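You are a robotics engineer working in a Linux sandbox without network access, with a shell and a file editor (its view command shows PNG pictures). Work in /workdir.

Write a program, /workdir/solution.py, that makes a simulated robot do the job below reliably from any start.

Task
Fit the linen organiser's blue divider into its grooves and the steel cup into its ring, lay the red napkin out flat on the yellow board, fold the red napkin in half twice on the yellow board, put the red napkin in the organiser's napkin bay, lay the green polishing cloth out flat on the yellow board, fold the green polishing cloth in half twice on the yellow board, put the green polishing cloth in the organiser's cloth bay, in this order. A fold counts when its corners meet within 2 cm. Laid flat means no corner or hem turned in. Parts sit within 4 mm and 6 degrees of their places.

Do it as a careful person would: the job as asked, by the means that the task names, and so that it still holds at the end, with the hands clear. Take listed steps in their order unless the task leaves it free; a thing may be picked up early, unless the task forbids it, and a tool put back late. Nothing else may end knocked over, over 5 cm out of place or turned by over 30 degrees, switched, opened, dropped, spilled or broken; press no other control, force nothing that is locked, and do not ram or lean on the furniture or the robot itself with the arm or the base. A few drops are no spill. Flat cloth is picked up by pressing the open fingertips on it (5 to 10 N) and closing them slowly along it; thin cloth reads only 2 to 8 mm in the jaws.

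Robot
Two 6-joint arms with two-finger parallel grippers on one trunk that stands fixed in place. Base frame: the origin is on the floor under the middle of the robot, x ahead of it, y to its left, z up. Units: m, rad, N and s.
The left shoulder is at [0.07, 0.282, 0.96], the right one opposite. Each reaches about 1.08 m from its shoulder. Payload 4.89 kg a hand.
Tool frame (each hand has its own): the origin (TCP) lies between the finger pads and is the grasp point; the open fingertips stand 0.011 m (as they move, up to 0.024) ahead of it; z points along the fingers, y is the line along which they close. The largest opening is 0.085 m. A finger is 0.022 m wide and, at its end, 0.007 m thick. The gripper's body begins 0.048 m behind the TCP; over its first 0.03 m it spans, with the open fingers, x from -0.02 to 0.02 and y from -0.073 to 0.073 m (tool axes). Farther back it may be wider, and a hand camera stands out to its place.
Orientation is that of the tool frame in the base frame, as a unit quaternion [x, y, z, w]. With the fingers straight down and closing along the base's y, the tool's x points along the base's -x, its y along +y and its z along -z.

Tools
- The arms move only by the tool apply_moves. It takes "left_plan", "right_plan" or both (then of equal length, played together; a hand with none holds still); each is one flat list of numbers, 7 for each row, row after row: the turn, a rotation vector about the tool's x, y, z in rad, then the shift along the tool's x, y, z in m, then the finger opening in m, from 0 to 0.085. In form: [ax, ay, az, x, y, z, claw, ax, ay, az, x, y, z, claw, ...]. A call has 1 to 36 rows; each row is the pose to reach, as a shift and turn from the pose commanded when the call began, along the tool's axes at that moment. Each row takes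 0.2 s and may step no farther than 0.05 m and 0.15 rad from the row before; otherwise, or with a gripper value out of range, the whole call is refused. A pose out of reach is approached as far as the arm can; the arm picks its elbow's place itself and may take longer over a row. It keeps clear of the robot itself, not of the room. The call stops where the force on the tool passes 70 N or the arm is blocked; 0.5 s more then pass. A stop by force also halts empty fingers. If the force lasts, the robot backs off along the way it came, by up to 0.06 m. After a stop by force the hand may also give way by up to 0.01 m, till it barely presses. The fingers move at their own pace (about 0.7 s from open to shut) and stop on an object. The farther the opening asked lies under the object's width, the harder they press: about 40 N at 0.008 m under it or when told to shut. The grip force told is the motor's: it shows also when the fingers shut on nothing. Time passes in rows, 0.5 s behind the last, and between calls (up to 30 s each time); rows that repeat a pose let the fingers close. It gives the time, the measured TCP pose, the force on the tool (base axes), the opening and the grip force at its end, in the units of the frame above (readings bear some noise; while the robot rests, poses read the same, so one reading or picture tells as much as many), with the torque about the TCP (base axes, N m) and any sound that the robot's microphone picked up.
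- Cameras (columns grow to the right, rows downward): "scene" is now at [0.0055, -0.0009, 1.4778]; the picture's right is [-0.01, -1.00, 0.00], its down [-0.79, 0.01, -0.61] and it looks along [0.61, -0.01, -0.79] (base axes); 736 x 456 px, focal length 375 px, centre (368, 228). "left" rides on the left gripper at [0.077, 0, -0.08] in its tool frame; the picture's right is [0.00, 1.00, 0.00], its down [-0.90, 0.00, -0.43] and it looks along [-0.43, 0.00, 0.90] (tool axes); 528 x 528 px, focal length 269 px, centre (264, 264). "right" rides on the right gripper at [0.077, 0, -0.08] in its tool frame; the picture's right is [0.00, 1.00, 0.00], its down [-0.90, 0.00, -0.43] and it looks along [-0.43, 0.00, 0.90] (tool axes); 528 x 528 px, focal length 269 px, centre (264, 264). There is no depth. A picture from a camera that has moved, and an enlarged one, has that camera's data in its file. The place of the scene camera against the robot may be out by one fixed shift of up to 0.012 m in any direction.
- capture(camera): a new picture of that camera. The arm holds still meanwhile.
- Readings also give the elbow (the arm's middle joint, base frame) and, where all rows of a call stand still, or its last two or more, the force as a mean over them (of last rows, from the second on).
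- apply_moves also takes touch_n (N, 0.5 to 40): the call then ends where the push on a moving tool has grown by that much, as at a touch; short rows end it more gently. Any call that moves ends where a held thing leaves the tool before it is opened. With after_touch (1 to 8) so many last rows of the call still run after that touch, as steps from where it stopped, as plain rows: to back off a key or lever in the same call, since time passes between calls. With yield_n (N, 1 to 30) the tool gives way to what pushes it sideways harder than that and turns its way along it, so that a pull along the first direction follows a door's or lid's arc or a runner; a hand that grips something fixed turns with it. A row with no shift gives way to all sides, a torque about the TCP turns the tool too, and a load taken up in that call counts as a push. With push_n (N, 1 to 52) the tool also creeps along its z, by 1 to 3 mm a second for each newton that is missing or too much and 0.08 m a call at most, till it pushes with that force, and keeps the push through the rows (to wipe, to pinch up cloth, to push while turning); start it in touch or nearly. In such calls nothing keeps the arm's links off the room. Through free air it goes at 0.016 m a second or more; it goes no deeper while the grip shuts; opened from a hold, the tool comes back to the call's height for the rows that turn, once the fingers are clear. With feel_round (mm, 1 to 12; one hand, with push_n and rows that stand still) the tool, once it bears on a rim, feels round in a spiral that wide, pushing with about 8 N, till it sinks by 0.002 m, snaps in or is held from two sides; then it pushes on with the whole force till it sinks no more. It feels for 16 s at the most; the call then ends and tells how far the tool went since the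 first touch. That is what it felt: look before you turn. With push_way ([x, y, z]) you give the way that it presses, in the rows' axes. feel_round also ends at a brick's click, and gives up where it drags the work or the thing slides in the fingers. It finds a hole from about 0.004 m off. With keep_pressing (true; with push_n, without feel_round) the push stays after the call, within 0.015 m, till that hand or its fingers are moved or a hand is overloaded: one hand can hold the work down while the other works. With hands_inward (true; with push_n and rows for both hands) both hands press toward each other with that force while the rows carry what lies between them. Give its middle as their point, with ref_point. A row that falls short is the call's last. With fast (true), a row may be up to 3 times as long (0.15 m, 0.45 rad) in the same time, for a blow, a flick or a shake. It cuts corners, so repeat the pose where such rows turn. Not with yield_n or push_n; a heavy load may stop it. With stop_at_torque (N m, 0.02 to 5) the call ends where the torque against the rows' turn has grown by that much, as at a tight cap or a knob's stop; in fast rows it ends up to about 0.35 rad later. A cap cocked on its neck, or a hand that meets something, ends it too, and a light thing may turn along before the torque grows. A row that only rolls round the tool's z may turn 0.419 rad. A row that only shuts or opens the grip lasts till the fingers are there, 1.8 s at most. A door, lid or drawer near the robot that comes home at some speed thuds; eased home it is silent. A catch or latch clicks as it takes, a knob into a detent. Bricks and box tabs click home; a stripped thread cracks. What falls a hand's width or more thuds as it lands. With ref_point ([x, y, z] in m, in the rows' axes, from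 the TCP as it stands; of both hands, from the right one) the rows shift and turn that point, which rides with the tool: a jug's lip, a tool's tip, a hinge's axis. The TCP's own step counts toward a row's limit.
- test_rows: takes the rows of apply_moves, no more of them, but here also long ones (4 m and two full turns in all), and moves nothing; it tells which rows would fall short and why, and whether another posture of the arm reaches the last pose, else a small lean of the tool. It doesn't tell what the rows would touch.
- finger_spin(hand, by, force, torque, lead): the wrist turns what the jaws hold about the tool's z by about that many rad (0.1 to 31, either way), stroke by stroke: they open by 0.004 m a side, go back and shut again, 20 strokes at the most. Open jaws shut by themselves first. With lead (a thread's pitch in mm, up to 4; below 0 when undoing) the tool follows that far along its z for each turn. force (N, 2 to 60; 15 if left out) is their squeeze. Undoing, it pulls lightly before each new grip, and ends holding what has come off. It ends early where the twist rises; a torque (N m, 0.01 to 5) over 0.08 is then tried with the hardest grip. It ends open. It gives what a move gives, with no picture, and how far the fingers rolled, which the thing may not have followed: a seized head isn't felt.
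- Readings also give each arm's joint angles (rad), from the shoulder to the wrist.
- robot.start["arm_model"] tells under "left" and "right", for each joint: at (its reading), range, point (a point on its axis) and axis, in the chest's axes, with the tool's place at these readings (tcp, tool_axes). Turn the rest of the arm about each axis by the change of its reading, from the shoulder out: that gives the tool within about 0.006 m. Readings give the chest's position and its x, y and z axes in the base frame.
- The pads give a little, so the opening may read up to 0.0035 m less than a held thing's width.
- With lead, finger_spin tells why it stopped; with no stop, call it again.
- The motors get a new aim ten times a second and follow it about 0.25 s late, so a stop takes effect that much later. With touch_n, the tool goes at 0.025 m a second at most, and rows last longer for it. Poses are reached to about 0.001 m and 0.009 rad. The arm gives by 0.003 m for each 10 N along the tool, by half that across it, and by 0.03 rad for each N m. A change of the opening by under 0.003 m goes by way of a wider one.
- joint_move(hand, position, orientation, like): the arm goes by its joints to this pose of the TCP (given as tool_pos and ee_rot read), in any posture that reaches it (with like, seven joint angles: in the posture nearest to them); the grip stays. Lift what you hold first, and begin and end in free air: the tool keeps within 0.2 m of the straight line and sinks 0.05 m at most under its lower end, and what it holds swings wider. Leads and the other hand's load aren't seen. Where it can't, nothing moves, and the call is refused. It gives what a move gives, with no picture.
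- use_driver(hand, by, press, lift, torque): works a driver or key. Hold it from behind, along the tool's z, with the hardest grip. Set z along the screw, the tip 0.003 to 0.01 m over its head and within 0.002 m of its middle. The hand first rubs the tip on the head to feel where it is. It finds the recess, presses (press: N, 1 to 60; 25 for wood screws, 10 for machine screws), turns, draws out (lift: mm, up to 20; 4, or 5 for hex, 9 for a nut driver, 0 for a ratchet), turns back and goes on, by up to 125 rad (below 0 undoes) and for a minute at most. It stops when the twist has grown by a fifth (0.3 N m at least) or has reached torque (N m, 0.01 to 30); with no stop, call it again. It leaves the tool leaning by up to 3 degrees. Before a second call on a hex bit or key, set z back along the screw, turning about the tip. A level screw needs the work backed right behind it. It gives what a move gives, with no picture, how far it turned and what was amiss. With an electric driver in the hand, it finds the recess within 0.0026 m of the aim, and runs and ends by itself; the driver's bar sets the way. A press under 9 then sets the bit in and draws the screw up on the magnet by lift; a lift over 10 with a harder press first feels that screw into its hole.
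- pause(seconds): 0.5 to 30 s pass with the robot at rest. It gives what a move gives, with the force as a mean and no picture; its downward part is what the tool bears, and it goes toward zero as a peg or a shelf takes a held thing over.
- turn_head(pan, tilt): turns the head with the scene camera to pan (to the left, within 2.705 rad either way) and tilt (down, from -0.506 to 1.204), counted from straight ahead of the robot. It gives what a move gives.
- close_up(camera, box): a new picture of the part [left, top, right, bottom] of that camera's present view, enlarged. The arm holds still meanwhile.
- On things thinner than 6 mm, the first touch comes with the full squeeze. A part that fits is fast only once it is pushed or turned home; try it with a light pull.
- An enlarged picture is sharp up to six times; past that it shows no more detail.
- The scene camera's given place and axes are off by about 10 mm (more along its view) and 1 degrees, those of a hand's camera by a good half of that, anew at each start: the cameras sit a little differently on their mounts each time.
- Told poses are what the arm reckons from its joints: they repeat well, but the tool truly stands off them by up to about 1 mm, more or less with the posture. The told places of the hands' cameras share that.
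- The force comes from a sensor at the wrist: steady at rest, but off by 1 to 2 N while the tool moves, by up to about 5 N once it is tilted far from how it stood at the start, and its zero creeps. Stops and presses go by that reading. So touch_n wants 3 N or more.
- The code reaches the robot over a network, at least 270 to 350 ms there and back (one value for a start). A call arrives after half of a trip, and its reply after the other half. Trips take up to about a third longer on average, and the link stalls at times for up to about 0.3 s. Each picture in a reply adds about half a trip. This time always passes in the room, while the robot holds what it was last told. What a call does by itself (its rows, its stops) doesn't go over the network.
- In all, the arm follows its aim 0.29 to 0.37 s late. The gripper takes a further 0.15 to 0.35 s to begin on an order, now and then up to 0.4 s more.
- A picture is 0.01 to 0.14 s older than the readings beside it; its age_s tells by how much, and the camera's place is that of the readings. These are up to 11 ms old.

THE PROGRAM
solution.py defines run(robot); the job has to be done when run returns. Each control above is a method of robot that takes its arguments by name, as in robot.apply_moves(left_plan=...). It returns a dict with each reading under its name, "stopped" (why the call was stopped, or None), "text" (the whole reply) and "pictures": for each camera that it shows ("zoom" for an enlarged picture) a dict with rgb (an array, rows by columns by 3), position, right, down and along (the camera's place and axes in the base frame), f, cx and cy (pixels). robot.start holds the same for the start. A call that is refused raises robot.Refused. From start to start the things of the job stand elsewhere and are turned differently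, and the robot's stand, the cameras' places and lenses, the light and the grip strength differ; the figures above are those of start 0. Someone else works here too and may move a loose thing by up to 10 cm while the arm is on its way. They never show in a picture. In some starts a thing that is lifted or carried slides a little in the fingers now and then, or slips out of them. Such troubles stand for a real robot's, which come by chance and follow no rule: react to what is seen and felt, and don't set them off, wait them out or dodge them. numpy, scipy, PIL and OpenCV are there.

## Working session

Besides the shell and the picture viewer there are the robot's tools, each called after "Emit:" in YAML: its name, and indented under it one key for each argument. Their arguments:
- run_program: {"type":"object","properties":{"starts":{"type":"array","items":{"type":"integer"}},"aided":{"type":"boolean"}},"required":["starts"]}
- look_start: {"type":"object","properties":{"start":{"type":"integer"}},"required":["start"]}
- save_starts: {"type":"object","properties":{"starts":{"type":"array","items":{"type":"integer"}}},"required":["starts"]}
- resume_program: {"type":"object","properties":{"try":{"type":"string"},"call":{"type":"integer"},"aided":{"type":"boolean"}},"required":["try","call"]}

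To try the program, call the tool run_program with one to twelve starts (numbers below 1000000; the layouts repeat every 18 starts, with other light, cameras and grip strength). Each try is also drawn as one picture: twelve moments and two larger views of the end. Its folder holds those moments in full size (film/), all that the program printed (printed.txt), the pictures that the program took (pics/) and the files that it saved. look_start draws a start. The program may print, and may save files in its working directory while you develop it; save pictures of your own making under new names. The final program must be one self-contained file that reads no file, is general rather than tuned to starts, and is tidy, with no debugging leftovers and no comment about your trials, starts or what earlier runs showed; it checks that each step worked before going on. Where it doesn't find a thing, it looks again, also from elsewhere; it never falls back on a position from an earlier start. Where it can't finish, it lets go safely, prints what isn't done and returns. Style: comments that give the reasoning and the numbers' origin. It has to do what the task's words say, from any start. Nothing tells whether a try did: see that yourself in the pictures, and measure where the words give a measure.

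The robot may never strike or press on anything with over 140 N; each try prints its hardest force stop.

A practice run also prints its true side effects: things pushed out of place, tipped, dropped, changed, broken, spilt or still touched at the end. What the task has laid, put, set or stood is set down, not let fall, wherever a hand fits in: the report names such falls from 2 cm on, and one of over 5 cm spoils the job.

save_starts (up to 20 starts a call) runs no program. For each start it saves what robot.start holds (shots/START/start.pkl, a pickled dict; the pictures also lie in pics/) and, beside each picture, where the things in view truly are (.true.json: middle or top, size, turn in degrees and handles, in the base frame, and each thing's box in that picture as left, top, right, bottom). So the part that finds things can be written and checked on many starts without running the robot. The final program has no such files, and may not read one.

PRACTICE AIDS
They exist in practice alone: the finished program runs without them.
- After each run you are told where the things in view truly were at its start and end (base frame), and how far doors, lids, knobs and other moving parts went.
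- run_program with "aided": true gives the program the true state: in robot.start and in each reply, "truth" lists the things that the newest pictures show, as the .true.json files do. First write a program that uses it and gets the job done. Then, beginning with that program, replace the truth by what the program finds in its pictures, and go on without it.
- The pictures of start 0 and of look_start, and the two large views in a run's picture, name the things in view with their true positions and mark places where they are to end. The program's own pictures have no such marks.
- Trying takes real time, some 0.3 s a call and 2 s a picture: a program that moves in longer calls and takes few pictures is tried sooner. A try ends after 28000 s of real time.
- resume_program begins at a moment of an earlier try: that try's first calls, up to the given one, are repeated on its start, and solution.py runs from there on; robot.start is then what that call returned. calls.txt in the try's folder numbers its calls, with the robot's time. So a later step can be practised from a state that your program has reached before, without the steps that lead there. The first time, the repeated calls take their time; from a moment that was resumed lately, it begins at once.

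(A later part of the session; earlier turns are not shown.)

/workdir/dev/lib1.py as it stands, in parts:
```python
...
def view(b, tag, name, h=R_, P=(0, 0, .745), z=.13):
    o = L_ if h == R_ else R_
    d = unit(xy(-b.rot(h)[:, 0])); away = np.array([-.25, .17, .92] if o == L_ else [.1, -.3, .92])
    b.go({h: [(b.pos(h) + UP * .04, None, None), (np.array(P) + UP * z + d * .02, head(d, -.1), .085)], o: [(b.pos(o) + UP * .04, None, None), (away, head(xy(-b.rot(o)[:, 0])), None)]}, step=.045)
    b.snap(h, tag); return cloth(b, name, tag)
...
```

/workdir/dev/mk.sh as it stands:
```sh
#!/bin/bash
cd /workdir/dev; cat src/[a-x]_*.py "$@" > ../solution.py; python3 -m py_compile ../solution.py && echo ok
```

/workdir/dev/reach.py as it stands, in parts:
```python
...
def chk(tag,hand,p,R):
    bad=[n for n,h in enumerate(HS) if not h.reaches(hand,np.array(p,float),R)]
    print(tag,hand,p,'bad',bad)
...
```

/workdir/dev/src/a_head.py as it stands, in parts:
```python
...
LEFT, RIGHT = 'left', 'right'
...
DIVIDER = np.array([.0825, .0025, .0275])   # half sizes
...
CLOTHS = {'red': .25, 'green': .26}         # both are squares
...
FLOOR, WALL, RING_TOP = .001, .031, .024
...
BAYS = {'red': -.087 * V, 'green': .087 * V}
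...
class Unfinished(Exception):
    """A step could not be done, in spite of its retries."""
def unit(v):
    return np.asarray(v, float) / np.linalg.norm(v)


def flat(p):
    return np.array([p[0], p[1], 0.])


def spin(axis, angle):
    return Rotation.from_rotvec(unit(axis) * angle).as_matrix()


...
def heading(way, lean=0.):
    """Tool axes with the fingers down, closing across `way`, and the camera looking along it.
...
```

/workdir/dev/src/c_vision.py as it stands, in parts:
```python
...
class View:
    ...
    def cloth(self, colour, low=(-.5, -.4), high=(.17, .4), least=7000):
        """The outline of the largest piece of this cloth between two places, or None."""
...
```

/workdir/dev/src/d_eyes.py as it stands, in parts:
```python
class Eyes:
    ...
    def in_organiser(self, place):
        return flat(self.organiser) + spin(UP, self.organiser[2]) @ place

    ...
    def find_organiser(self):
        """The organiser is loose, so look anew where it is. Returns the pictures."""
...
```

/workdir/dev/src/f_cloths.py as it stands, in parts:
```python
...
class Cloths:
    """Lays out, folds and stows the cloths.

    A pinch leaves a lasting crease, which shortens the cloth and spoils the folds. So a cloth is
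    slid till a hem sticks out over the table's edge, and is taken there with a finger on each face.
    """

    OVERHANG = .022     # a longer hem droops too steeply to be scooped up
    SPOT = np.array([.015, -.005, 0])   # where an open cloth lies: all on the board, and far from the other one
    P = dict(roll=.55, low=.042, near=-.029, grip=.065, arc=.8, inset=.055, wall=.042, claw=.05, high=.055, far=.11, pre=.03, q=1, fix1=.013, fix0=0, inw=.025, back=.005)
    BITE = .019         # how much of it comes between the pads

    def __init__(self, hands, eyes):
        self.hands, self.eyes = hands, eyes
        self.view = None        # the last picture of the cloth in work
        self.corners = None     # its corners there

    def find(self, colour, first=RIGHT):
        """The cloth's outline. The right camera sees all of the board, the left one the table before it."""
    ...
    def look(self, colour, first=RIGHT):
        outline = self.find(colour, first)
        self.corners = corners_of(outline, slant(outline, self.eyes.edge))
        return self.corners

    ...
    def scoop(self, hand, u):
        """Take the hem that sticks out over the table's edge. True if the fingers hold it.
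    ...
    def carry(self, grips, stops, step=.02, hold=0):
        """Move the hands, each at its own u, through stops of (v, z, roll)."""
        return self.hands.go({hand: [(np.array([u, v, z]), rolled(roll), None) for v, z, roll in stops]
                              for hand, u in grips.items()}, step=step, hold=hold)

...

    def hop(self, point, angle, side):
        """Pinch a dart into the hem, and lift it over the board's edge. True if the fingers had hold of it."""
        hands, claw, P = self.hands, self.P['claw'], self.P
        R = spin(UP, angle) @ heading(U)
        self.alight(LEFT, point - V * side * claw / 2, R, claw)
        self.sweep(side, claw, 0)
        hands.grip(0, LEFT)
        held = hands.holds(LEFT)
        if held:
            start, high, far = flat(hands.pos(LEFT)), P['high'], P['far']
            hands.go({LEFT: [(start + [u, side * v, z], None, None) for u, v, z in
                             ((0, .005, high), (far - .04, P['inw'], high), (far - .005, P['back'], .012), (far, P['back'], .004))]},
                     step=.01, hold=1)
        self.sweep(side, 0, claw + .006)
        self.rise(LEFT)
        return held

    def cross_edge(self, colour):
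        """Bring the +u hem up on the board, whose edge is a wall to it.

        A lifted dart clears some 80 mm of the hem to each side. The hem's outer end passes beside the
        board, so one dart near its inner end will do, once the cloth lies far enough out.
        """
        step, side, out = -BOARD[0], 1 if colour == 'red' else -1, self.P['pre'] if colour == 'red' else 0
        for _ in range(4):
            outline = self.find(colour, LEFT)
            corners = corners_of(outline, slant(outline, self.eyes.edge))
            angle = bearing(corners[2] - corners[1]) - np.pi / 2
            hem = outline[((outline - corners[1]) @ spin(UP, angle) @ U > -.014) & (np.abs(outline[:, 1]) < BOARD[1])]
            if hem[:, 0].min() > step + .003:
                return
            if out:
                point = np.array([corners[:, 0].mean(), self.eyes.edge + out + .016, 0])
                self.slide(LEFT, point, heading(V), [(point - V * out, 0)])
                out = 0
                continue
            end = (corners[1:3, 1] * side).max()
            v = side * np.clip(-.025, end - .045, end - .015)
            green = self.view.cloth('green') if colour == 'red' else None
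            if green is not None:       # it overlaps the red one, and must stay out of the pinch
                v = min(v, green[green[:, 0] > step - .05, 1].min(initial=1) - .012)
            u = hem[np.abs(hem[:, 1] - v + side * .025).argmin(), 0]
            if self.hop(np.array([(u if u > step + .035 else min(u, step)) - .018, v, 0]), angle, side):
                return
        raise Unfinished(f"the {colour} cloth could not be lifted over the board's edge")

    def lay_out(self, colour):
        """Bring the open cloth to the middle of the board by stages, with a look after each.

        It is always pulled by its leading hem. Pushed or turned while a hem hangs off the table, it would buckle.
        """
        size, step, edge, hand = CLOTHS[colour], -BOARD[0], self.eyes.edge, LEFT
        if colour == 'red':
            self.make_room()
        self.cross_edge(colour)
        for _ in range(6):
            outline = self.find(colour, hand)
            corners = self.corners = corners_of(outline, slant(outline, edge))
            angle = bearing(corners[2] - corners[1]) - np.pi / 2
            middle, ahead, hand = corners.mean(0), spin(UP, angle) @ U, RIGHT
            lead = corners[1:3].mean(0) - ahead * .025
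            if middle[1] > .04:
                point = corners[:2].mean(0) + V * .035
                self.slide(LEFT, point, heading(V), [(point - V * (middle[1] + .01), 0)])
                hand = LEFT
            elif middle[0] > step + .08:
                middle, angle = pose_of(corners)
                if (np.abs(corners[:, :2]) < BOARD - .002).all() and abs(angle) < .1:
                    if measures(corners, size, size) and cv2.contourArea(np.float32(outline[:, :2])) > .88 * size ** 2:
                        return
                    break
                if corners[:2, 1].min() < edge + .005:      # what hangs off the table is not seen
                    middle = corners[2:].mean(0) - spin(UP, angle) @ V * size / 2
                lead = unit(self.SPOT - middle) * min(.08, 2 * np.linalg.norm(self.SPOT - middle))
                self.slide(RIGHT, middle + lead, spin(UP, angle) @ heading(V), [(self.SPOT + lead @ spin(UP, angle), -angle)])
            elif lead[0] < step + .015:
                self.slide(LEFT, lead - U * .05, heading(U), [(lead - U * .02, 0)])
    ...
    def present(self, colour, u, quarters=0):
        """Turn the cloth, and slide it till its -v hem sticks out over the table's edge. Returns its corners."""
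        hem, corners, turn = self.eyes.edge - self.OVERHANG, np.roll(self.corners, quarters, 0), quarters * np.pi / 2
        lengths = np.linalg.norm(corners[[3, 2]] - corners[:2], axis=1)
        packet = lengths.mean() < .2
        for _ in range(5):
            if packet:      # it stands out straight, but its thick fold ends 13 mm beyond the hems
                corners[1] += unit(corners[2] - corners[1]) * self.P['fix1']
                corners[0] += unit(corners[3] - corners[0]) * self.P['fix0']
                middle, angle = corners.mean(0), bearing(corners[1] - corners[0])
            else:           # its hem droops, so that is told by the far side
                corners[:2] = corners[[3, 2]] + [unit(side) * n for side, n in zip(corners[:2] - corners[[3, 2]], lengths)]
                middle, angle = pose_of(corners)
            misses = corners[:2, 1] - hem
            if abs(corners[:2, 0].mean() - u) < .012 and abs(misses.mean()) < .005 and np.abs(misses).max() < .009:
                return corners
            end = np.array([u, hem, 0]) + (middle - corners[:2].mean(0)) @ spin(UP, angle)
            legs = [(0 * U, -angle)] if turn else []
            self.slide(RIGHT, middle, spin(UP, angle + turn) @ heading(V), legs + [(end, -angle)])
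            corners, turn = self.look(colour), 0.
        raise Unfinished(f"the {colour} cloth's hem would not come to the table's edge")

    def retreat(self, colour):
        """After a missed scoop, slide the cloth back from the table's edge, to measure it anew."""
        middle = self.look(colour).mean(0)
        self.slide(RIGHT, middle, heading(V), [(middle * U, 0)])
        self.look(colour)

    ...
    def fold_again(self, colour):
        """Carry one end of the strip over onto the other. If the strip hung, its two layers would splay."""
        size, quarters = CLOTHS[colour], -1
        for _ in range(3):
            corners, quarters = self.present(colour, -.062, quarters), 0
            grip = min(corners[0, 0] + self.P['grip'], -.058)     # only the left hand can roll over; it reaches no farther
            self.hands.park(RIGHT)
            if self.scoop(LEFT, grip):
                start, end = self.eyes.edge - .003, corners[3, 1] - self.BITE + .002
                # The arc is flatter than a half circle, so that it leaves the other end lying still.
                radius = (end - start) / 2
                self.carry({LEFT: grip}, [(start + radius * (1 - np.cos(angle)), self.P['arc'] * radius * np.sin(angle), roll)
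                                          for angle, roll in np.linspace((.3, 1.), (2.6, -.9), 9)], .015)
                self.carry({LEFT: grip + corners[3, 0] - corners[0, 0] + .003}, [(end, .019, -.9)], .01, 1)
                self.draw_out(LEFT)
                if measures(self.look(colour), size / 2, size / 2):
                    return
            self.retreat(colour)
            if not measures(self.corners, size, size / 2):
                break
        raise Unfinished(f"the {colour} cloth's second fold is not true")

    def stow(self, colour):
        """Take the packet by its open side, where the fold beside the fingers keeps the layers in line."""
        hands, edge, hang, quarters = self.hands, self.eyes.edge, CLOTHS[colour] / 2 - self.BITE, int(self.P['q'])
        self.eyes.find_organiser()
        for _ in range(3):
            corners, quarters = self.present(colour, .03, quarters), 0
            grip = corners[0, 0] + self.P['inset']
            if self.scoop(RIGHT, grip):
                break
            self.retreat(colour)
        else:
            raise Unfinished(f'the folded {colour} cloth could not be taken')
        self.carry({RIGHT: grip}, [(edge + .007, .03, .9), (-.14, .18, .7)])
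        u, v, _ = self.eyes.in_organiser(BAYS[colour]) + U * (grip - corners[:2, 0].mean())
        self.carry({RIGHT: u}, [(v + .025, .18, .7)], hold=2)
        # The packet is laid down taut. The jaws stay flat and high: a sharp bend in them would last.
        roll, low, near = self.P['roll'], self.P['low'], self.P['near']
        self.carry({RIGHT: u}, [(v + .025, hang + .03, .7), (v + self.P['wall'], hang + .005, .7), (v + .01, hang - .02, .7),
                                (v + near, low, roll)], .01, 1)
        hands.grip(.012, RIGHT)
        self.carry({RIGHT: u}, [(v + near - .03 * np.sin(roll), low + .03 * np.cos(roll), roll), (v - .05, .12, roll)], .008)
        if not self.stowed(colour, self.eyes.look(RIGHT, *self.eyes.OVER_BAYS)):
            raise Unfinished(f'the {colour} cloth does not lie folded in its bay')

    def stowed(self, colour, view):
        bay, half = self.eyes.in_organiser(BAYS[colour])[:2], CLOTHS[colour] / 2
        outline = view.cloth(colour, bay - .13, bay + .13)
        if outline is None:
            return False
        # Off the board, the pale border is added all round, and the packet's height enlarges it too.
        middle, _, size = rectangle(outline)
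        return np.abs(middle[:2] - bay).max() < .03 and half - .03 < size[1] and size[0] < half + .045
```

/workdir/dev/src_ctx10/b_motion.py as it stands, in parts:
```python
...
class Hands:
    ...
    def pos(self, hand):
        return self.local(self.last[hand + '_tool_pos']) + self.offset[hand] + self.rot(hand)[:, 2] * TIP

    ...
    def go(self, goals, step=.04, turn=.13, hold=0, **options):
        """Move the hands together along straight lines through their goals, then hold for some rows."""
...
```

```bash
cd /workdir/dev; cat src/e_parts.py; cat dbg.py hooks.py t3.py x20.py x22.py x12.py
```

```text
# ---------------------------------------------------------------- the divider and the cup

class Parts:
    """Fits the two rigid parts. Each has about 1 mm of play in its place."""

    BITE = .027     # how far the fingertips reach down past a part's top; the cup allows 0.028
    HOVER = .055    # the fingertips' height over the grasp, for the last look

    def __init__(self, hands, eyes):
        self.hands, self.eyes = hands, eyes

    def take(self, hand, point, R, least, most):
        """Come down on a part and close on it. False if it is not there with the right width."""
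        hands, claw = self.hands, self.hands.claw[hand]
        hands.go({hand: (point + UP * (self.BITE + .012), R, None)}, hold=1)
        hands.go({hand: (point, R, None)}, step=.005, hold=1, touch_n=6)
        if np.linalg.norm(hands.pos(hand) - point) < .003:
            hands.grip(0, hand)
            if least < hands.gap(hand) < most:
                return True
            hands.grip(claw, hand)
        hands.go({hand: (point + UP * self.HOVER, R, None)})
        return False

    def insert(self, hand, seat, R, depth):
        """Lower the held part into a pocket this deep, till the hand is at `seat`. True if it got there.

        The organiser is loose and the divider turns in the fingers under 2 N at one end. So the part
        goes only 2 mm in at first, and is led round on the rim till the force is gone.
        """
        hands = self.hands
        for _ in range(2):      # the second move takes out what the first one missed
            hands.go({hand: (seat + UP * (depth + .003), R, None)}, step=.01, hold=3)
        free, before = hands.force(hand)[2], UP * .005
        for offset in [np.zeros(3)] + [spin(UP, turn * np.pi / 4) @ U * radius
                                       for radius in (.0012, .0024) for turn in range(8)]:
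            if hands.go({hand: (hands.pos(hand) + offset - before, None, None)}, step=.002, hold=4):
                return False
            before = offset
            if hands.force(hand)[2] - free < .7:
                hands.go({hand: (hands.pos(hand) - UP * (depth + .002), None, None)}, step=.004, touch_n=6)
                hands.press(hand, 10, 6)
                return hands.gap(hand) > .001 and hands.pos(hand)[2] - seat[2] < .004
        return False

    def let_go(self, hand, claw):
        hands = self.hands
        hands.go({hand: (hands.pos(hand) + UP * .003, None, None)})
        hands.grip(claw, hand)
        hands.go({hand: (hands.pos(hand) + UP * self.HOVER, None, None)}, step=.02, hold=1)

    def put_back(self, hand, point, R, claw):
        """Stand a part where it was taken from, to take it anew."""
        hands = self.hands
        hands.go({hand: [(flat(hands.pos(hand)) + UP * (point[2] + .045), None, None), (point + UP * .045, R, None),
                         (point + UP * .025, R, None)]}, step=.025, hold=2)
        hands.go({hand: (point - UP * .004, R, None)}, step=.004, touch_n=8)
        self.let_go(hand, claw)

    # The divider is held by its faces, with the camera on the side away from the robot: there the
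    # camera rises as the hand leans out to reach the grooves.

    def divider_grasp(self, pose, offset, lean):
        turn = spin(UP, pose[2])
        height = DIVIDER_FOOT + 2 * DIVIDER[2] - self.BITE
        return flat(pose) + turn @ U * offset + UP * height, turn @ heading(-U, -lean)

    def divider_hold(self, pose):
        """The hand, and the most central and upright hold, that reaches both the divider and its grooves."""
        for lean, offset in ((0, 0), (.2, -.01), (.35, -.02), (.5, -.03), (.65, -.05), (.8, -.05)):
            for hand in (RIGHT, LEFT):
                holds = [self.divider_grasp(place, offset, lean) for place in (pose, self.eyes.organiser)]
                if all(self.hands.reaches(hand, point + UP * rise, R) for point, R in holds for rise in (0, self.HOVER)):
                    return hand, offset, lean
        raise Unfinished('no hand reaches both the divider and its grooves')

    def find_divider(self):
        for hand, place, way in ((LEFT, (-.05, .14, .26), U), (RIGHT, (.15, -.05, .30), V), (LEFT, (-.2, .05, .33), U)):
            self.hands.park(*set(HANDS) - {hand})
            pose = self.eyes.look(hand, place, way).upright_divider(DIVIDER_FOOT)
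            if pose is not None:
                return pose
        raise Unfinished('the divider was not found standing')

    def seat_divider(self, hand, offset, lean):
        """Carry the divider over its grooves, a little above the walls, and lower it in. True if it went in."""
        hands, eyes, rise = self.hands, self.eyes, UP * (WALL + .008)
        height = hands.pos(hand)[2] + FLOOR - DIVIDER_FOOT
        hands.go({hand: (hands.pos(hand) + rise, None, None)}, step=.025)
        for _ in range(3):
            seat, R = self.divider_grasp(eyes.organiser, offset, lean)
            seat[2] = height
            hands.go({hand: (seat + rise, R, None)}, step=.025, hold=2)
            seen = eyes.read_labels([eyes.snap(hand)])
            if seen is None or not hands.holds(hand):
                return False
            if np.abs((seen - eyes.organiser) / [.004, .004, .03]).max() < 1:
                return self.insert(hand, seat, R, WALL - FLOOR)
            eyes.organiser = seen       # it has been moved
        return False

    def divider_seated(self, hand):
        """Whether the divider's top edge runs between the labels and ends where it should."""
        view = self.eyes.snap(hand)
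        seen = self.eyes.read_labels([view])
        return seen is not None and abs(view.divider_ends(seen, FLOOR)[1] - DIVIDER[0]) < .004

    def fit_divider(self):
        hands, eyes = self.hands, self.eyes
        pose = None
        for _ in range(8):
            pose = self.find_divider() if pose is None else pose
            hand, offset, lean = self.divider_hold(pose)
            hands.park(*set(HANDS) - {hand})
            point, R = self.divider_grasp(pose, offset, lean)
            hands.travel({hand: (point + UP * self.HOVER, R, .06)})
            view = eyes.snap(hand)
            aim, pose = pose, view.upright_divider(DIVIDER_FOOT)
            if pose is None or np.linalg.norm((pose - aim)[:2]) > .01:
                continue
            ends = view.divider_ends(pose, DIVIDER_FOOT)
            if abs(ends[1] - ends[0] - 2 * DIVIDER[0]) < .005:
                pose += spin(UP, pose[2]) @ U * ends.mean()
            point, R = self.divider_grasp(pose, offset, lean)
            if not self.take(hand, point, R, .001, .008):
                continue
            point, R = hands.pos(hand), hands.rot(hand)
            if self.seat_divider(hand, (point - flat(pose)) @ spin(UP, pose[2]) @ U, lean):
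                self.let_go(hand, .04)
                if self.divider_seated(hand):
                    return
            elif hands.holds(hand):
                self.put_back(hand, point, R, .06)
            eyes.find_organiser()
            pose = None
        raise Unfinished('the divider would not go into its grooves')

    # The cup is held across, with the hand leaning straight away from its arm's base if need be.

    def cup_grasp(self, hand, place, foot, lean):
        return flat(place) + UP * (foot + CUP_HEIGHT - self.BITE), heading(self.hands.outward(hand, place), lean)

    def cup_hold(self, place):
        for lean in (0, .15, .3, .45, .6):
            for hand in HANDS:
                holds = [self.cup_grasp(hand, at, TABLE, lean) for at in (place, self.eyes.in_organiser(RING))]
                if all(self.hands.reaches(hand, point + UP * rise, R) for point, R in holds for rise in (0, self.HOVER)):
                    return hand, lean
        raise Unfinished('no hand reaches both the cup and its ring')

    def find_cup(self):
        """Where the cup stands, and whether the green hem is at its wall.

        Only the cup's rim is a circle of its size in the same place from two sides.
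        """
        for hand, middle, half in ((LEFT, (-.11, .17), .14), (LEFT, (-.1, .05), .25), (RIGHT, (.18, .05), .18)):
            self.hands.park(*set(HANDS) - {hand})
            views = [self.eyes.look(hand, (middle[0] - .06, middle[1] + side, .16 + half), U) for side in (-.05, .03)]
            place, score = cup_rim(views, TABLE + CUP_HEIGHT, middle, half)
            if score > .5:
                cloth = views[1].cloth('green')
                return place, cloth is not None and np.linalg.norm(cloth - place, axis=1).min() < CUP_RADIUS + .008
        raise Unfinished('the cup was not found standing')

    def take_cup(self, hand, place, R):
        """Aim anew from right above the cup and take it. Returns the grasp point, or None."""
        hands, height = self.hands, ground(place) + CUP_HEIGHT
        hands.park(*set(HANDS) - {hand})
        hands.travel({hand: (place + UP * (height - self.BITE + self.HOVER), R, OPEN)})
        place, score = cup_rim([self.eyes.snap(hand)], height, place, .012, .0004)
        point = place + UP * (height - self.BITE)
        return point if score > .45 and self.take(hand, point, R, .044, .054) else None

    def free_cup(self, place):
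        """A hem that is caught on the cup would come along with it, but it slides off over the rim.

        So tip the cup toward the cloth, hold the cloth down, draw the cup away and stand it on the board.
        """
        hands = self.hands
        lean = next((lean for lean in (.5, .4, .3) if hands.reaches(LEFT, place + UP * .1, heading(-U, lean))), .2)
        R, tilt = heading(-U, lean), lean + .9      # past a lean of 0.9 the forearm nears the table
        point = self.take_cup(LEFT, place, R)
        if point is None:
            return
        edge = flat(point) - U * CUP_RADIUS + UP * TABLE
        turns = [(part, spin(-V, tilt * part)) for part in np.linspace(0, 1, 15)]
        arc = [(edge + UP * .003 + np.array([.04, 0, .012]) * part + turn @ (point - edge), turn @ R, 0.)
               for part, turn in turns]
        if not hands.play({LEFT: arc}):
            pin, pinning = place + np.array([-.06, -.11, TABLE]), heading(V, .6)
            hands.travel({RIGHT: (pin + np.array([0, -.06, .1]), pinning, .02)}, hold=0)
            hands.go({RIGHT: [(pin + UP * height, None, None) for height in (.025, .015, .008)]}, hold=1)
            hands.press(RIGHT, 8, 6)
            hands.go({LEFT: [(hands.pos(LEFT) + U * x + UP * .012, None, None) for x in (.04, .125)]}, step=.005, touch_n=8)
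            hands.go({RIGHT: (pin + np.array([0, -.06, .1]), None, None)}, step=.025)
            hands.park(RIGHT)
        if hands.gap(LEFT) > .04:
            spot = np.array([-.07, .04, CUP_HEIGHT - self.BITE])
            hands.go({LEFT: [(flat(hands.pos(LEFT)) * [1, 0, 0] + spot * [0, 1, 1] + UP * .015, None, None),
                             (spot + UP * .012, R, None)]}, step=.015, hold=1)
            hands.go({LEFT: (spot - UP * .003, None, None)}, step=.004, touch_n=5)
        self.let_go(LEFT, OPEN)

    def fit_cup(self):
        hands, eyes = self.hands, self.eyes
        for _ in range(8):
            place, caught = self.find_cup()
            if caught:
                self.free_cup(place)
                continue
            eyes.find_organiser()
            hand, lean = self.cup_hold(place)
            R = self.cup_grasp(hand, place, TABLE, lean)[1]
            point = self.take_cup(hand, place, R)
            if point is None:
                continue
            seat, turned = self.cup_grasp(hand, eyes.in_organiser(RING), FLOOR, lean)
            hands.go({hand: [(flat(point) + UP * (seat[2] + .031), None, None), (seat + UP * .031, turned, None)]},
                     step=.02, hold=1)
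            if hands.gap(hand) < .04:
                hands.grip(OPEN, hand)
            elif self.insert(hand, seat, turned, RING_TOP - FLOOR):
                self.let_go(hand, OPEN)
                place, score = cup_rim([eyes.snap(hand)], FLOOR + CUP_HEIGHT, seat, .012, .0004)
                eyes.find_organiser()
                if score > .45 and np.linalg.norm(place - eyes.in_organiser(RING)) < .005:
                    return
            else:
                self.put_back(hand, point, R, OPEN)
        raise Unfinished('the cup would not go into its ring')


# ---- dev hooks
import os, re, pickle, functools, traceback, builtins
np.set_printoptions(precision=1, suppress=True, linewidth=200)
_log = open('log.txt', 'a'); D = {'truth': {}, 'n': 0, 'depth': 0}
def log(*a): _log.write(' '.join(str(x) for x in a) + '\n'); _log.flush()
def print(*a): log('PRINT', *a); builtins.print(*a)
def start_no(): return int(re.search(r'start(\d+)', os.getcwd()).group(1))
def next_variant():
    q = open('/workdir/dev/queue').read().split(); open('/workdir/dev/queue', 'w').write(' '.join(q[1:])); log('VARIANT', q[0]); return q[0]
def fmt(x):
    if isinstance(x, np.ndarray): return '[' + ','.join('%.1f' % (1000 * v) for v in x.ravel()) + ']' if x.size <= 12 and x.shape != (3, 3) else '.'
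    if isinstance(x, (float, np.floating)): return '%.4g' % x
    if isinstance(x, (tuple, list)): return '(' + ' '.join(fmt(v) for v in x) + ')' if len(x) < 9 else '..'
    if isinstance(x, dict): return '{' + ' '.join(f'{k}:{fmt(v)}' for k, v in x.items()) + '}'
    if isinstance(x, (str, int, bool, np.bool_)) or x is None: return str(x)
    return '.'
def trace(cls, *names):
    for name in names:
        f = getattr(cls, name) if cls else globals()[name]
        def w(*a, f=f, name=name, **k):
            r = f(*a, **k); log('%4.0f c%d' % (D['hands'].last['clock'], D['n']), name, *[s for s in map(fmt, a) if s != '.'], '->', fmt(r)); return r
        setattr(cls, name, w) if cls else globals().__setitem__(name, w)
_call = Hands.call
def call(self, control, **a):
    D['hands'] = self; rep = _call(self, control, **a); D['n'] += 1
    for t in rep.get('truth') or []: D['truth'][t['name']] = t
    for l in rep.get('text', '').split('\n'):
        if l and not l.startswith(('clock', 'left_', 'right_', 'chest', 'head pan', 'left joints allow', 'right joints allow')) and 'picture' not in l[:40] and l != 'taken' and 'stops so far' not in l and 'as much as' not in l and 'cx and cy' not in l: log('     c%d TEXT' % D['n'], l[:170])
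    return rep
Hands.call = call
_snap = Eyes.snap
def snap(self, camera):
    v = _snap(self, camera); D['eyes'] = self
    pickle.dump((v.__dict__, dict(D['truth']), self.hands.origin, self.hands.axes), open('v%03d.pkl' % D['n'], 'wb')); return v
Eyes.snap = snap
def true(name):
    t = D['truth'].get(name); h = D['hands']
    if t: log('     TRUE', name, fmt(h.local(t.get('centre') or t['top'])), 'yaw %.1f' % np.degrees(wrap(np.radians(t['yaw']) - bearing(h.axes[:, 0]), np.pi)), 'tilt', t.get('tilt'))
def save_state(eyes): pickle.dump((eyes.hands.origin, eyes.hands.axes, eyes.mounts, eyes.organiser, eyes.hands.offset, eyes.edge), open(f'/workdir/dev/state/{start_no()}.pkl', 'wb'))
def load_state(eyes): eyes.hands.origin, eyes.hands.axes, eyes.mounts, eyes.organiser, eyes.hands.offset, eyes.edge = (pickle.load(open(f'/workdir/dev/state/{start_no()}.pkl', 'rb')) + (eyes.hands.offset, -.177))[:6]
RED_, GREEN_ = 'red napkin', 'green polishing cloth'
def tcloth(name, tag=''):
    t = D['truth'].get(name); h = D['hands']
    if not t: return
    c = h.local(t['own_corners']); d = lambda i, j: round(1000 * np.linalg.norm(c[i] - c[j]))
    log('     TRUE', tag, name[:3], *['%d,%d,%d' % tuple((x * 1000).round()) for x in c], 'top', round((t['top_z'] - h.origin[2]) * 1000), 'open', t['lies_open'], '| 01,23:', d(0, 1), d(2, 3), '03,12:', d(0, 3), d(1, 2), '02,13:', d(0, 2), d(1, 3))
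NAME = [RED_]
def tc(tag):
    t = D['truth'].get(NAME[0]); h = D['hands']
    if not t: return
    c = h.local(t['own_corners'])
    log(' ', 'c%d' % D['n'], tag, *['%d,%d,%d' % tuple((x * 1000).round()) for x in c], 'top %d' % round((t['top_z'] - h.origin[2]) * 1000), *['%s %.1f' % (k[0], h.gap(k) * 1000) for k in HANDS if h.gap(k) < .01])
def after(cls, *names):
    for name in names:
        f = getattr(cls, name)
        def w(*a, f=f, name=name, **k):
            r = f(*a, **k); tc(name); return r
        setattr(cls, name, w)
after(Cloths, 'slide', 'scoop', 'draw_out', 'sweep')
_co = corners_of
def corners_of(o, a):
    c = _co(o, a); log('     seen', *['%d,%d' % tuple((x[:2] * 1000).round()) for x in c]); return c
def result(tag):
    t = D['truth'].get(NAME[0]); h = D['hands']
    if not t: return
    c = h.local(t['own_corners']); d = lambda i, j: round(1000 * np.linalg.norm(c[i] - c[j]))
    if tag == 'flat': r = min(d(i, (i + 1) % 4) for i in range(4)), min(d(0, 2), d(1, 3))
    elif tag == 'f1': r = d(0, 3), d(1, 2), ' '.join('%d,%d' % tuple(((c[i] - c[j])[:2] * 1000).round()) for i, j in ((0, 3), (1, 2)))
    else: r = max(d(i, j) for i in range(4) for j in range(4)), ' '.join('%d,%d' % tuple(((x - c.mean(0))[:2] * 1000).round()) for x in c)
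    log('RES', NAME[0][:3], tag, 'c%d' % D['n'], *r, 'top', round((t['top_z'] - h.origin[2]) * 1000))
def results(name, tag):
    f = getattr(Cloths, name)
    def w(self, colour):
        NAME[0] = RED_ if colour == 'red' else GREEN_
        try: f(self, colour)
        finally: result(tag)
    setattr(Cloths, name, w)
STEPS = ('lay_out', 'fold_once', 'fold_again', 'stow')
for n_, t_ in zip(STEPS, ('flat', 'f1', 'f2', 'bay')): results(n_, t_)
def cloth_steps(cloths, colour, first=0):
    if first: cloths.look(colour)
    for n in STEPS[first:]: getattr(cloths, n)(colour)
def setup(robot):
    hands = Hands(robot); eyes = Eyes(hands); load_state(eyes); D['hands'] = hands
    for k in HANDS:
        if hands.gap(k) < .008: hands.claw[k] = 0.
    return hands, eyes, Cloths(hands, eyes)
_carry = Cloths.carry
def carry(self, *a, **k):
    r = _carry(self, *a, **k)
    if r: log('RES carry stopped', r)
    if VERB: tc('carry')
    return r
Cloths.carry = carry; VERB = []
trace(Parts, 'put_back', 'free_cup', 'divider_seated', 'insert')
trace(Cloths, 'retreat', 'hop')
def then(cls, name, g):
    f = getattr(cls, name)
    def w(self): f(self); g(self)
    setattr(cls, name, w)
then(Eyes, 'survey', lambda e: (save_state(e), log('RES edge', fmt(e.edge), fmt(e.hands.offset[LEFT]))))
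then(Parts, 'fit_divider', lambda p: true('divider'))
then(Parts, 'fit_cup', lambda p: (true('straw cup'), save_state(p.eyes), log('RES parts c%d' % D['n'])))
_run = run
def run(robot):
    try: _run(robot)
    except Exception: log('RES', traceback.format_exc()[-500:])
VAR = {184: dict(q=0, fix1=0, inset=.06), 190: dict(q=0, fix1=0, inset=.04), 182: dict(inset=.03), 192: dict(inset=.018),
       187: dict(q=2, fix1=0, fix0=.008, inset=.085), 180: dict(q=2, fix1=0, fix0=.008, inset=.06)}
def run(robot):
    hands, eyes, cl = setup(robot)
    Cloths.P.update(VAR.get(start_no(), {})); log('VARIANT', VAR.get(start_no()))
    try:
        hands.park(*HANDS)
        cl.lay_out('red'); cl.fold_once('red'); cl.fold_again('red'); VERB.append(1); cl.stow('red')
    except Exception: log('RES', traceback.format_exc()[-200:])
def rise(self, hand):
    h = self.hands
    for _ in range(3):
        h.go({hand: (h.pos(hand) + UP * .025, None, None)}, step=.025, hold=1); self.eyes.snap(hand); self.eyes.snap('scene'); tc('rise')
def run(robot):
    hands, eyes, cl = setup(robot); NAME[0] = GREEN_
    try:
        colour, first, *a = next_variant().split(',')
        Cloths.P.update({k: float(v) for k, v in (x.split('=') for x in a)})
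        Cloths.rise = rise
        cl.cross_edge('green'); cl.find('green', LEFT); tc('end')
    except Exception: log(traceback.format_exc()[-400:])
def run(robot):
    hands, eyes, cl = setup(robot)
    VERB.append(1)
    try:
        colour, first, *a = next_variant().split(',')
        Cloths.P.update({k: float(v) for k, v in (x.split('=') for x in a)})
        cloth_steps(cl, colour, int(first))
    except Exception: log(traceback.format_exc()[-400:])
```

```bash
cd /workdir/dev; cp -r src src_ctx11; python3 - <<'E'
import re
p='src/f_cloths.py'; s=open(p).read()
s=s.replace("""    P = dict(roll=.55, low=.042, near=-.029, grip=.065, arc=.8, inset=.055, wall=.042, claw=.05, high=.055, far=.11, pre=.03, q=1, fix1=.013, fix0=0, inw=.025, back=.005)
""","""    P = dict(roll=.55, low=.042, near=-.032, grip=.065, arc=.8, claw=.05, pre=.03, ghigh=.04, ginw=.02, gback=.05, gend=.07, wipe=1)
""")
s=s.replace("def hop(self, point, angle, side):","def hop(self, point, angle, side, path):")
s=s.replace("""            start, high, far = flat(hands.pos(LEFT)), P['high'], P['far']
            hands.go({LEFT: [(start + [u, side * v, z], None, None) for u, v, z in
                             ((0, .005, high), (far - .04, P['inw'], high), (far - .005, P['back'], .012), (far, P['back'], .004))]},
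                     step=.01, hold=1)
""","""            hands.go({LEFT: [(flat(hands.pos(LEFT)) + shift, None, None) for shift in path]}, step=.01, hold=1)
""")
s=s.replace("""            end = (corners[1:3, 1] * side).max()
            v = side * np.clip(-.025, end - .045, end - .015)
            green = self.view.cloth('green') if colour == 'red' else None
            if green is not None:       # it overlaps the red one, and must stay out of the pinch
                v = min(v, green[green[:, 0] > step - .05, 1].min(initial=1) - .012)
            u = hem[np.abs(hem[:, 1] - v + side * .025).argmin(), 0]
            if self.hop(np.array([(u if u > step + .035 else min(u, step)) - .018, v, 0]), angle, side):
                return
""","""            if colour == 'red':
                v, green = np.clip(-.025, corners[2, 1] - .045, corners[2, 1] - .015), self.view.cloth('green')
                if green is not None:       # it overlaps the red one, and must stay out of the pinch
                    v = min(v, green[green[:, 0] > step - .05, 1].min(initial=1) - .012)
            else:
                v = corners[1, 1] + .015
            u = hem[np.abs(hem[:, 1] - v + side * .025).argmin(), 0]
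            u = (u if u > step + .035 else min(u, step - .025 * abs(angle))) - .018
            P = self.P
            if colour == 'red':
                path = (0, .005, .055), (.07, .025, .055), (.105, .005, .012), (.11, .005, .004)
            else:
                far = max(step + P['gend'] - u, .05)
                path = (0, -.005, P['ghigh']), (far - .035, -P['ginw'], P['ghigh']), (far - .005, .005 - P['gback'], .012), (far, -P['gback'], .004)
            if self.hop(np.array([u, v, 0]), angle, side, path):
                return
""")
s=s.replace("""            if packet:      # it stands out straight, but its thick fold ends 13 mm beyond the hems
                corners[1] += unit(corners[2] - corners[1]) * self.P['fix1']
                corners[0] += unit(corners[3] - corners[0]) * self.P['fix0']
""","""            if packet:      # it stands out straight
""")
s=s.replace("""start, end = self.eyes.edge - .003, corners[3, 1] - self.BITE + .002
""","""across, along = {'red': (.003, -.002), 'green': (-.004, -.010)}[colour]
                start, end = self.eyes.edge - .003, corners[3, 1] - self.BITE + along
""")
s=s.replace("grip + corners[3, 0] - corners[0, 0] + .003}","grip + corners[3, 0] - corners[0, 0] + across}")
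a=s.index("    def stow(self"); b=s.index("    def stowed(")
s=s[:a]+'''    def stow(self, colour):
        """Take the packet by the middle of its last fold, which keeps the layers in line, and lay it in its bay."""
        hands, edge, hang = self.hands, self.eyes.edge, CLOTHS[colour] / 2 - self.BITE
        self.eyes.find_organiser()
        for _ in range(3):
            grip = self.present(colour, .075)[:2, 0].mean()
            if self.scoop(RIGHT, grip):
                break
            self.retreat(colour)
        else:
            raise Unfinished(f'the folded {colour} cloth could not be taken')
        self.carry({RIGHT: grip}, [(edge + .007, .03, .9), (-.14, .18, .7)])
        u, v, _ = self.eyes.in_organiser(BAYS[colour])
        wall = {'red': FLOOR + 2 * DIVIDER[2], 'green': WALL}[colour]
        roll, low, near = self.P['roll'], self.P['low'], self.P['near']
        if self.P['wipe']:
            # Drawn in over the bay's far wall, the free hems are stroked backward and cannot turn under.
            self.carry({RIGHT: u}, [(v + .025, .18, .7), (v + .09, .18, .7)], hold=2)
            self.carry({RIGHT: u}, [(v + .09, wall + hang - .01, .7), (v + .03, wall + .06, .7), (v + near, low, roll)], .01, 1)
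        else:
            self.carry({RIGHT: u}, [(v + .025, .18, .7)], hold=2)
            self.carry({RIGHT: u}, [(v + .025, hang + .03, .7), (v + .042, hang + .005, .7), (v + .01, hang - .02, .7),
                                    (v + near, low, roll)], .01, 1)
        hands.grip(.012, RIGHT)
        self.carry({RIGHT: u}, [(v + near - .03 * np.sin(roll), low + .03 * np.cos(roll), roll), (v - .05, .12, roll)], .008)
        if not self.stowed(colour, self.eyes.look(RIGHT, *self.eyes.OVER_BAYS)):
            raise Unfinished(f'the {colour} cloth does not lie folded in its bay')

'''+s[b:]
open(p,'w').write(s)
E
cat reach.py | head -60; cat st.py; cat sum.py; ls ../runs | tail -30; ls state | tr '\n' ' '
```

```text
import sys; sys.path.insert(0,'/workdir/dev')
from pv import *
import json
def H(n):
    class R: start=pickle.load(open(f'/workdir/shots/{n}/start.pkl','rb'))
    h=Hands(R); t=[x for x in json.load(open(f'/workdir/shots/{n}/pics/000_scene.true.json'))['things'] if x['name']=='yellow board'][0]
    h.origin=np.array(t['centre'] if 'centre' in t else t['top']); h.axes=spin(UP,-np.pi/4); return h
HS=[H(n) for n in range(18)]
def rolled(cam,way,a): return spin(np.cross(-UP,way),a)@heading(cam)
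def chk(tag,hand,p,R):
    bad=[n for n,h in enumerate(HS) if not h.reaches(hand,np.array(p,float),R)]
    print(tag,hand,p,'bad',bad)
def ik(h,hand,point,R):
    arm=h.arms[hand]; tcp=h.origin+h.axes@(point-R[:,2]*TIP); R=h.axes@R; angles=arm.rest.copy()
    for _ in range(60):
        at,turned,points,axes=arm.forward(angles)
        error=np.r_[tcp-at,Rotation.from_matrix(R@turned.T).as_rotvec()*.3]
        if np.linalg.norm(error)<3e-4: return angles,h.local(points),axes@h.axes
        J=np.c_[np.cross(axes,at-points),axes*.3].T
        step=J.T@np.linalg.solve(J@J.T+1e-4*np.eye(6),error); angles+=step*min(1,.5/np.abs(step).max()); angles[2]=max(angles[2],.02)
def rolled(cam,way,a,lean=0): return spin(np.cross(-UP,way),a)@heading(cam,lean)
def balls(h,hand,point,R):
    s=ik(h,hand,np.array(point,float),R)
    if s is None: return None
    a,p,ax=s; wc=np.array(point)-R[:,2]*WRIST; n=unit(p[1]-p[0]); out=[]
    for A,B,r in ((p[0]-UP*.15,p[0],.07),(p[0],p[1]+n*.02,.06),(p[1],p[2]+n*.131,.055),(p[2]+n*.15,p[2],.055),(p[2],p[3],.04),(p[3]-n*.02,p[4],.04),(p[4]-unit(wc-p[4])*.01,wc,.04),(wc-R[:,2]*.02,point-R[:,2]*.09,.042)):
        out+=[np.r_[A+(B-A)*t,r] for t in np.linspace(0,1,12)]
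    return np.array(out),a
def clear(h,l,r):
    A=balls(h,LEFT,*l); B=balls(h,RIGHT,*r)
    if A is None or B is None or not h.reaches(LEFT,np.array(l[0]),l[1]) or not h.reaches(RIGHT,np.array(r[0]),r[1]): return -9
    A,B=A[0],B[0]; return (np.linalg.norm(A[:,None,:3]-B[None,:,:3],axis=2)-A[:,None,3]-B[None,:,3]).min()
def path(h,hand,a,b,n=12):
    s=h.split(hand,*a); c=h.split(hand,*b)-s; out=[]
    for part in np.linspace(0,1,n):
        angle,*tilt=s+c*part; out.append((a[0]+(b[0]-a[0])*part,Rotation.from_rotvec(tilt).as_matrix()@heading([np.cos(angle),np.sin(angle)])))
    return out
# usage: st.py run... : corner offsets (from c0) through the stowing
import sys,glob,re,numpy as np
for r in sys.argv[1:]:
  for d in sorted(glob.glob(f'/workdir/runs/{int(r):03d}_*')):
    on=False
    for l in open(d+'/log.txt',errors='ignore'):
        w=l.split()
        if re.match(r'RES (red|gre) f2',l):
            c=np.array([x.split(',') for x in w[5:9]],int); c=c[1:]-c[0]; on=True; out=[d[-3:],w[1],'f2',w[4],' '.join('%d,%d'%(-y,x) for x,y in c),'t'+w[-1]]
        elif on and re.match(r'RES (red|gre) bay',l):
            c=np.array([x.split(',') for x in w[5:9]],int); c=c[1:]-c[0]; on=False; print(*out,'| BAY',w[4],' '.join('%d,%d'%tuple(x) for x in c),'t'+w[-1])
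        elif on and len(w)>6 and w[1] in('slide','scoop'):
            c=np.array([x.split(',') for x in w[2:6]],int); out+=[w[1][:2],round(np.linalg.norm(c[:,None]-c,axis=2).max())]
# usage: sum.py run : one line of results a start, then the oddities
import sys,glob,re
for d in sorted(glob.glob(f'/workdir/runs/{int(sys.argv[1]):03d}_*')):
    s=int(d.split('start')[1]); out=[]; odd=[]
    for l in open(d+'/log.txt',errors='ignore'):
        w=l.split()
        if re.match(r'RES (red|gre) ',l):
            out.append((('| ' if w[2]=='flat' else '')+f'{w[2]}@{w[3][1:]} '+{'flat':w[4],'f1':' '.join(w[6:8])}.get(w[2],w[4])+f' t{w[-1]}'))
        elif l.startswith('RES parts'): out.append('parts@'+w[2][1:])
        elif 'arch' in w[2:3]: out.append('A')
        elif re.search('TEXT|PRINT|put_back|retreat|-> False|Error|Unfinished|stopped',l): odd.append(re.sub(' hand out of reach, approached as far as the arm can','',l.strip())[:110])
    print(s,f'L{s%18}',' '.join(out))
    for l in odd[:3]+odd[3:][-1:]: print('      ',l)
071_start179
071_start188
071_start193
071_start195
071_start196
072_start176
072_start179
072_start188
072_start193
072_start195
072_start196
073_start176
073_start180
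073_start182
073_start183
073_start184
073_start185
073_start187
073_start188
073_start190
073_start192
073_start195
073_start196
074_start180
074_start182
074_start184
074_start187
074_start190
074_start192
075_start176
100.pkl 101.pkl 102.pkl 103.pkl 104.pkl 108.pkl 111.pkl 113.pkl 116.pkl 117.pkl 119.pkl 124.pkl 126.pkl 127.pkl 128.pkl 129.pkl 131.pkl 133.pkl 134.pkl 135.pkl 137.pkl 138.pkl 141.pkl 142.pkl 144.pkl 147.pkl 149.pkl 152.pkl 154.pkl 157.pkl 163.pkl 164.pkl 167.pkl 168.pkl 169.pkl 170.pkl 171.pkl 173.pkl 176.pkl 177.pkl 178.pkl 179.pkl 180.pkl 182.pkl 183.pkl 184.pkl 185.pkl 187.pkl 188.pkl 190.pkl 192.pkl 193.pkl 194.pkl 195.pkl 196.pkl 
```

```bash
cd /workdir/dev; ./mk.sh dbg.py hooks.py t3.py; cat pv.py | head -20; python3 - <<'E'
from reach import *
for v,z in ((.214,.18),(.214,.132),(.154,.09),(.092,.042),(.04,.18),(.149,.18)):
    for r in (.7,.55,.9): chk('r%.2f'%r,RIGHT,(.26,v,z),spin(U,r)@heading(U))
chk('scoop',RIGHT,(.075,-.2,-.03),spin(U,1.)@heading(U))
chk('slide',RIGHT,(.075,-.135,0),heading(V))
E
```

```text
ok
# usage: pv.py cols size run:call ...   (views saved by dbg)
import sys,pickle,glob,cv2,numpy as np
sys.path.insert(0,'/workdir/dev')
from mont import mont
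exec(''.join(open(f).read() for f in sorted(glob.glob('/workdir/dev/src/[a-x]_*.py'))))
np.set_printoptions(precision=1,suppress=True,linewidth=200)
def load(spec):
    r,s,c=spec.split(':'); d,T,o,Q=pickle.load(open(f'/workdir/runs/{int(r):03d}_start{s}/v{int(c):03d}.pkl','rb')); v=View.__new__(View); v.__dict__.update(d); v.T=T; v.loc=lambda p:(np.array(p)-o)@Q; v.spec=spec; v.Q=Q; return v
def show(ims,names,cols,size):
    out=[]
    for i,n in zip(ims,names):
        i=cv2.resize(np.ascontiguousarray(i[...,::-1]),(size,size*i.shape[0]//i.shape[1]),interpolation=cv2.INTER_AREA); cv2.putText(i,n,(3,14),0,.5,(255,0,255),1); out.append(i)
    cv2.imwrite('/tmp/m.png',mont(out,cols))
if __name__=='__main__':
    show([load(s).rgb for s in sys.argv[3:]],sys.argv[3:],int(sys.argv[1]),int(sys.argv[2]))
r0.70 right (0.26, 0.214, 0.18) bad [1, 8, 9, 10]
r0.55 right (0.26, 0.214, 0.18) bad [0, 1, 6, 8, 9, 10, 13, 14, 17]
r0.90 right (0.26, 0.214, 0.18) bad [8, 10]
r0.70 right (0.26, 0.214, 0.132) bad [1, 8, 9, 10]
r0.55 right (0.26, 0.214, 0.132) bad [0, 1, 8, 9, 10, 13, 14]
r0.90 right (0.26, 0.214, 0.132) bad [8, 10]
r0.70 right (0.26, 0.154, 0.09) bad []
r0.55 right (0.26, 0.154, 0.09) bad [8, 10]
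r0.90 right (0.26, 0.154, 0.09) bad []
r0.70 right (0.26, 0.092, 0.042) bad []
r0.55 right (0.26, 0.092, 0.042) bad []
r0.90 right (0.26, 0.092, 0.042) bad []
r0.70 right (0.26, 0.04, 0.18) bad []
r0.55 right (0.26, 0.04, 0.18) bad []
r0.90 right (0.26, 0.04, 0.18) bad []
r0.70 right (0.26, 0.149, 0.18) bad []
r0.55 right (0.26, 0.149, 0.18) bad [8, 10]
r0.90 right (0.26, 0.149, 0.18) bad []
scoop right (0.075, -0.2, -0.03) bad []
slide right (0.075, -0.135, 0) bad []
```

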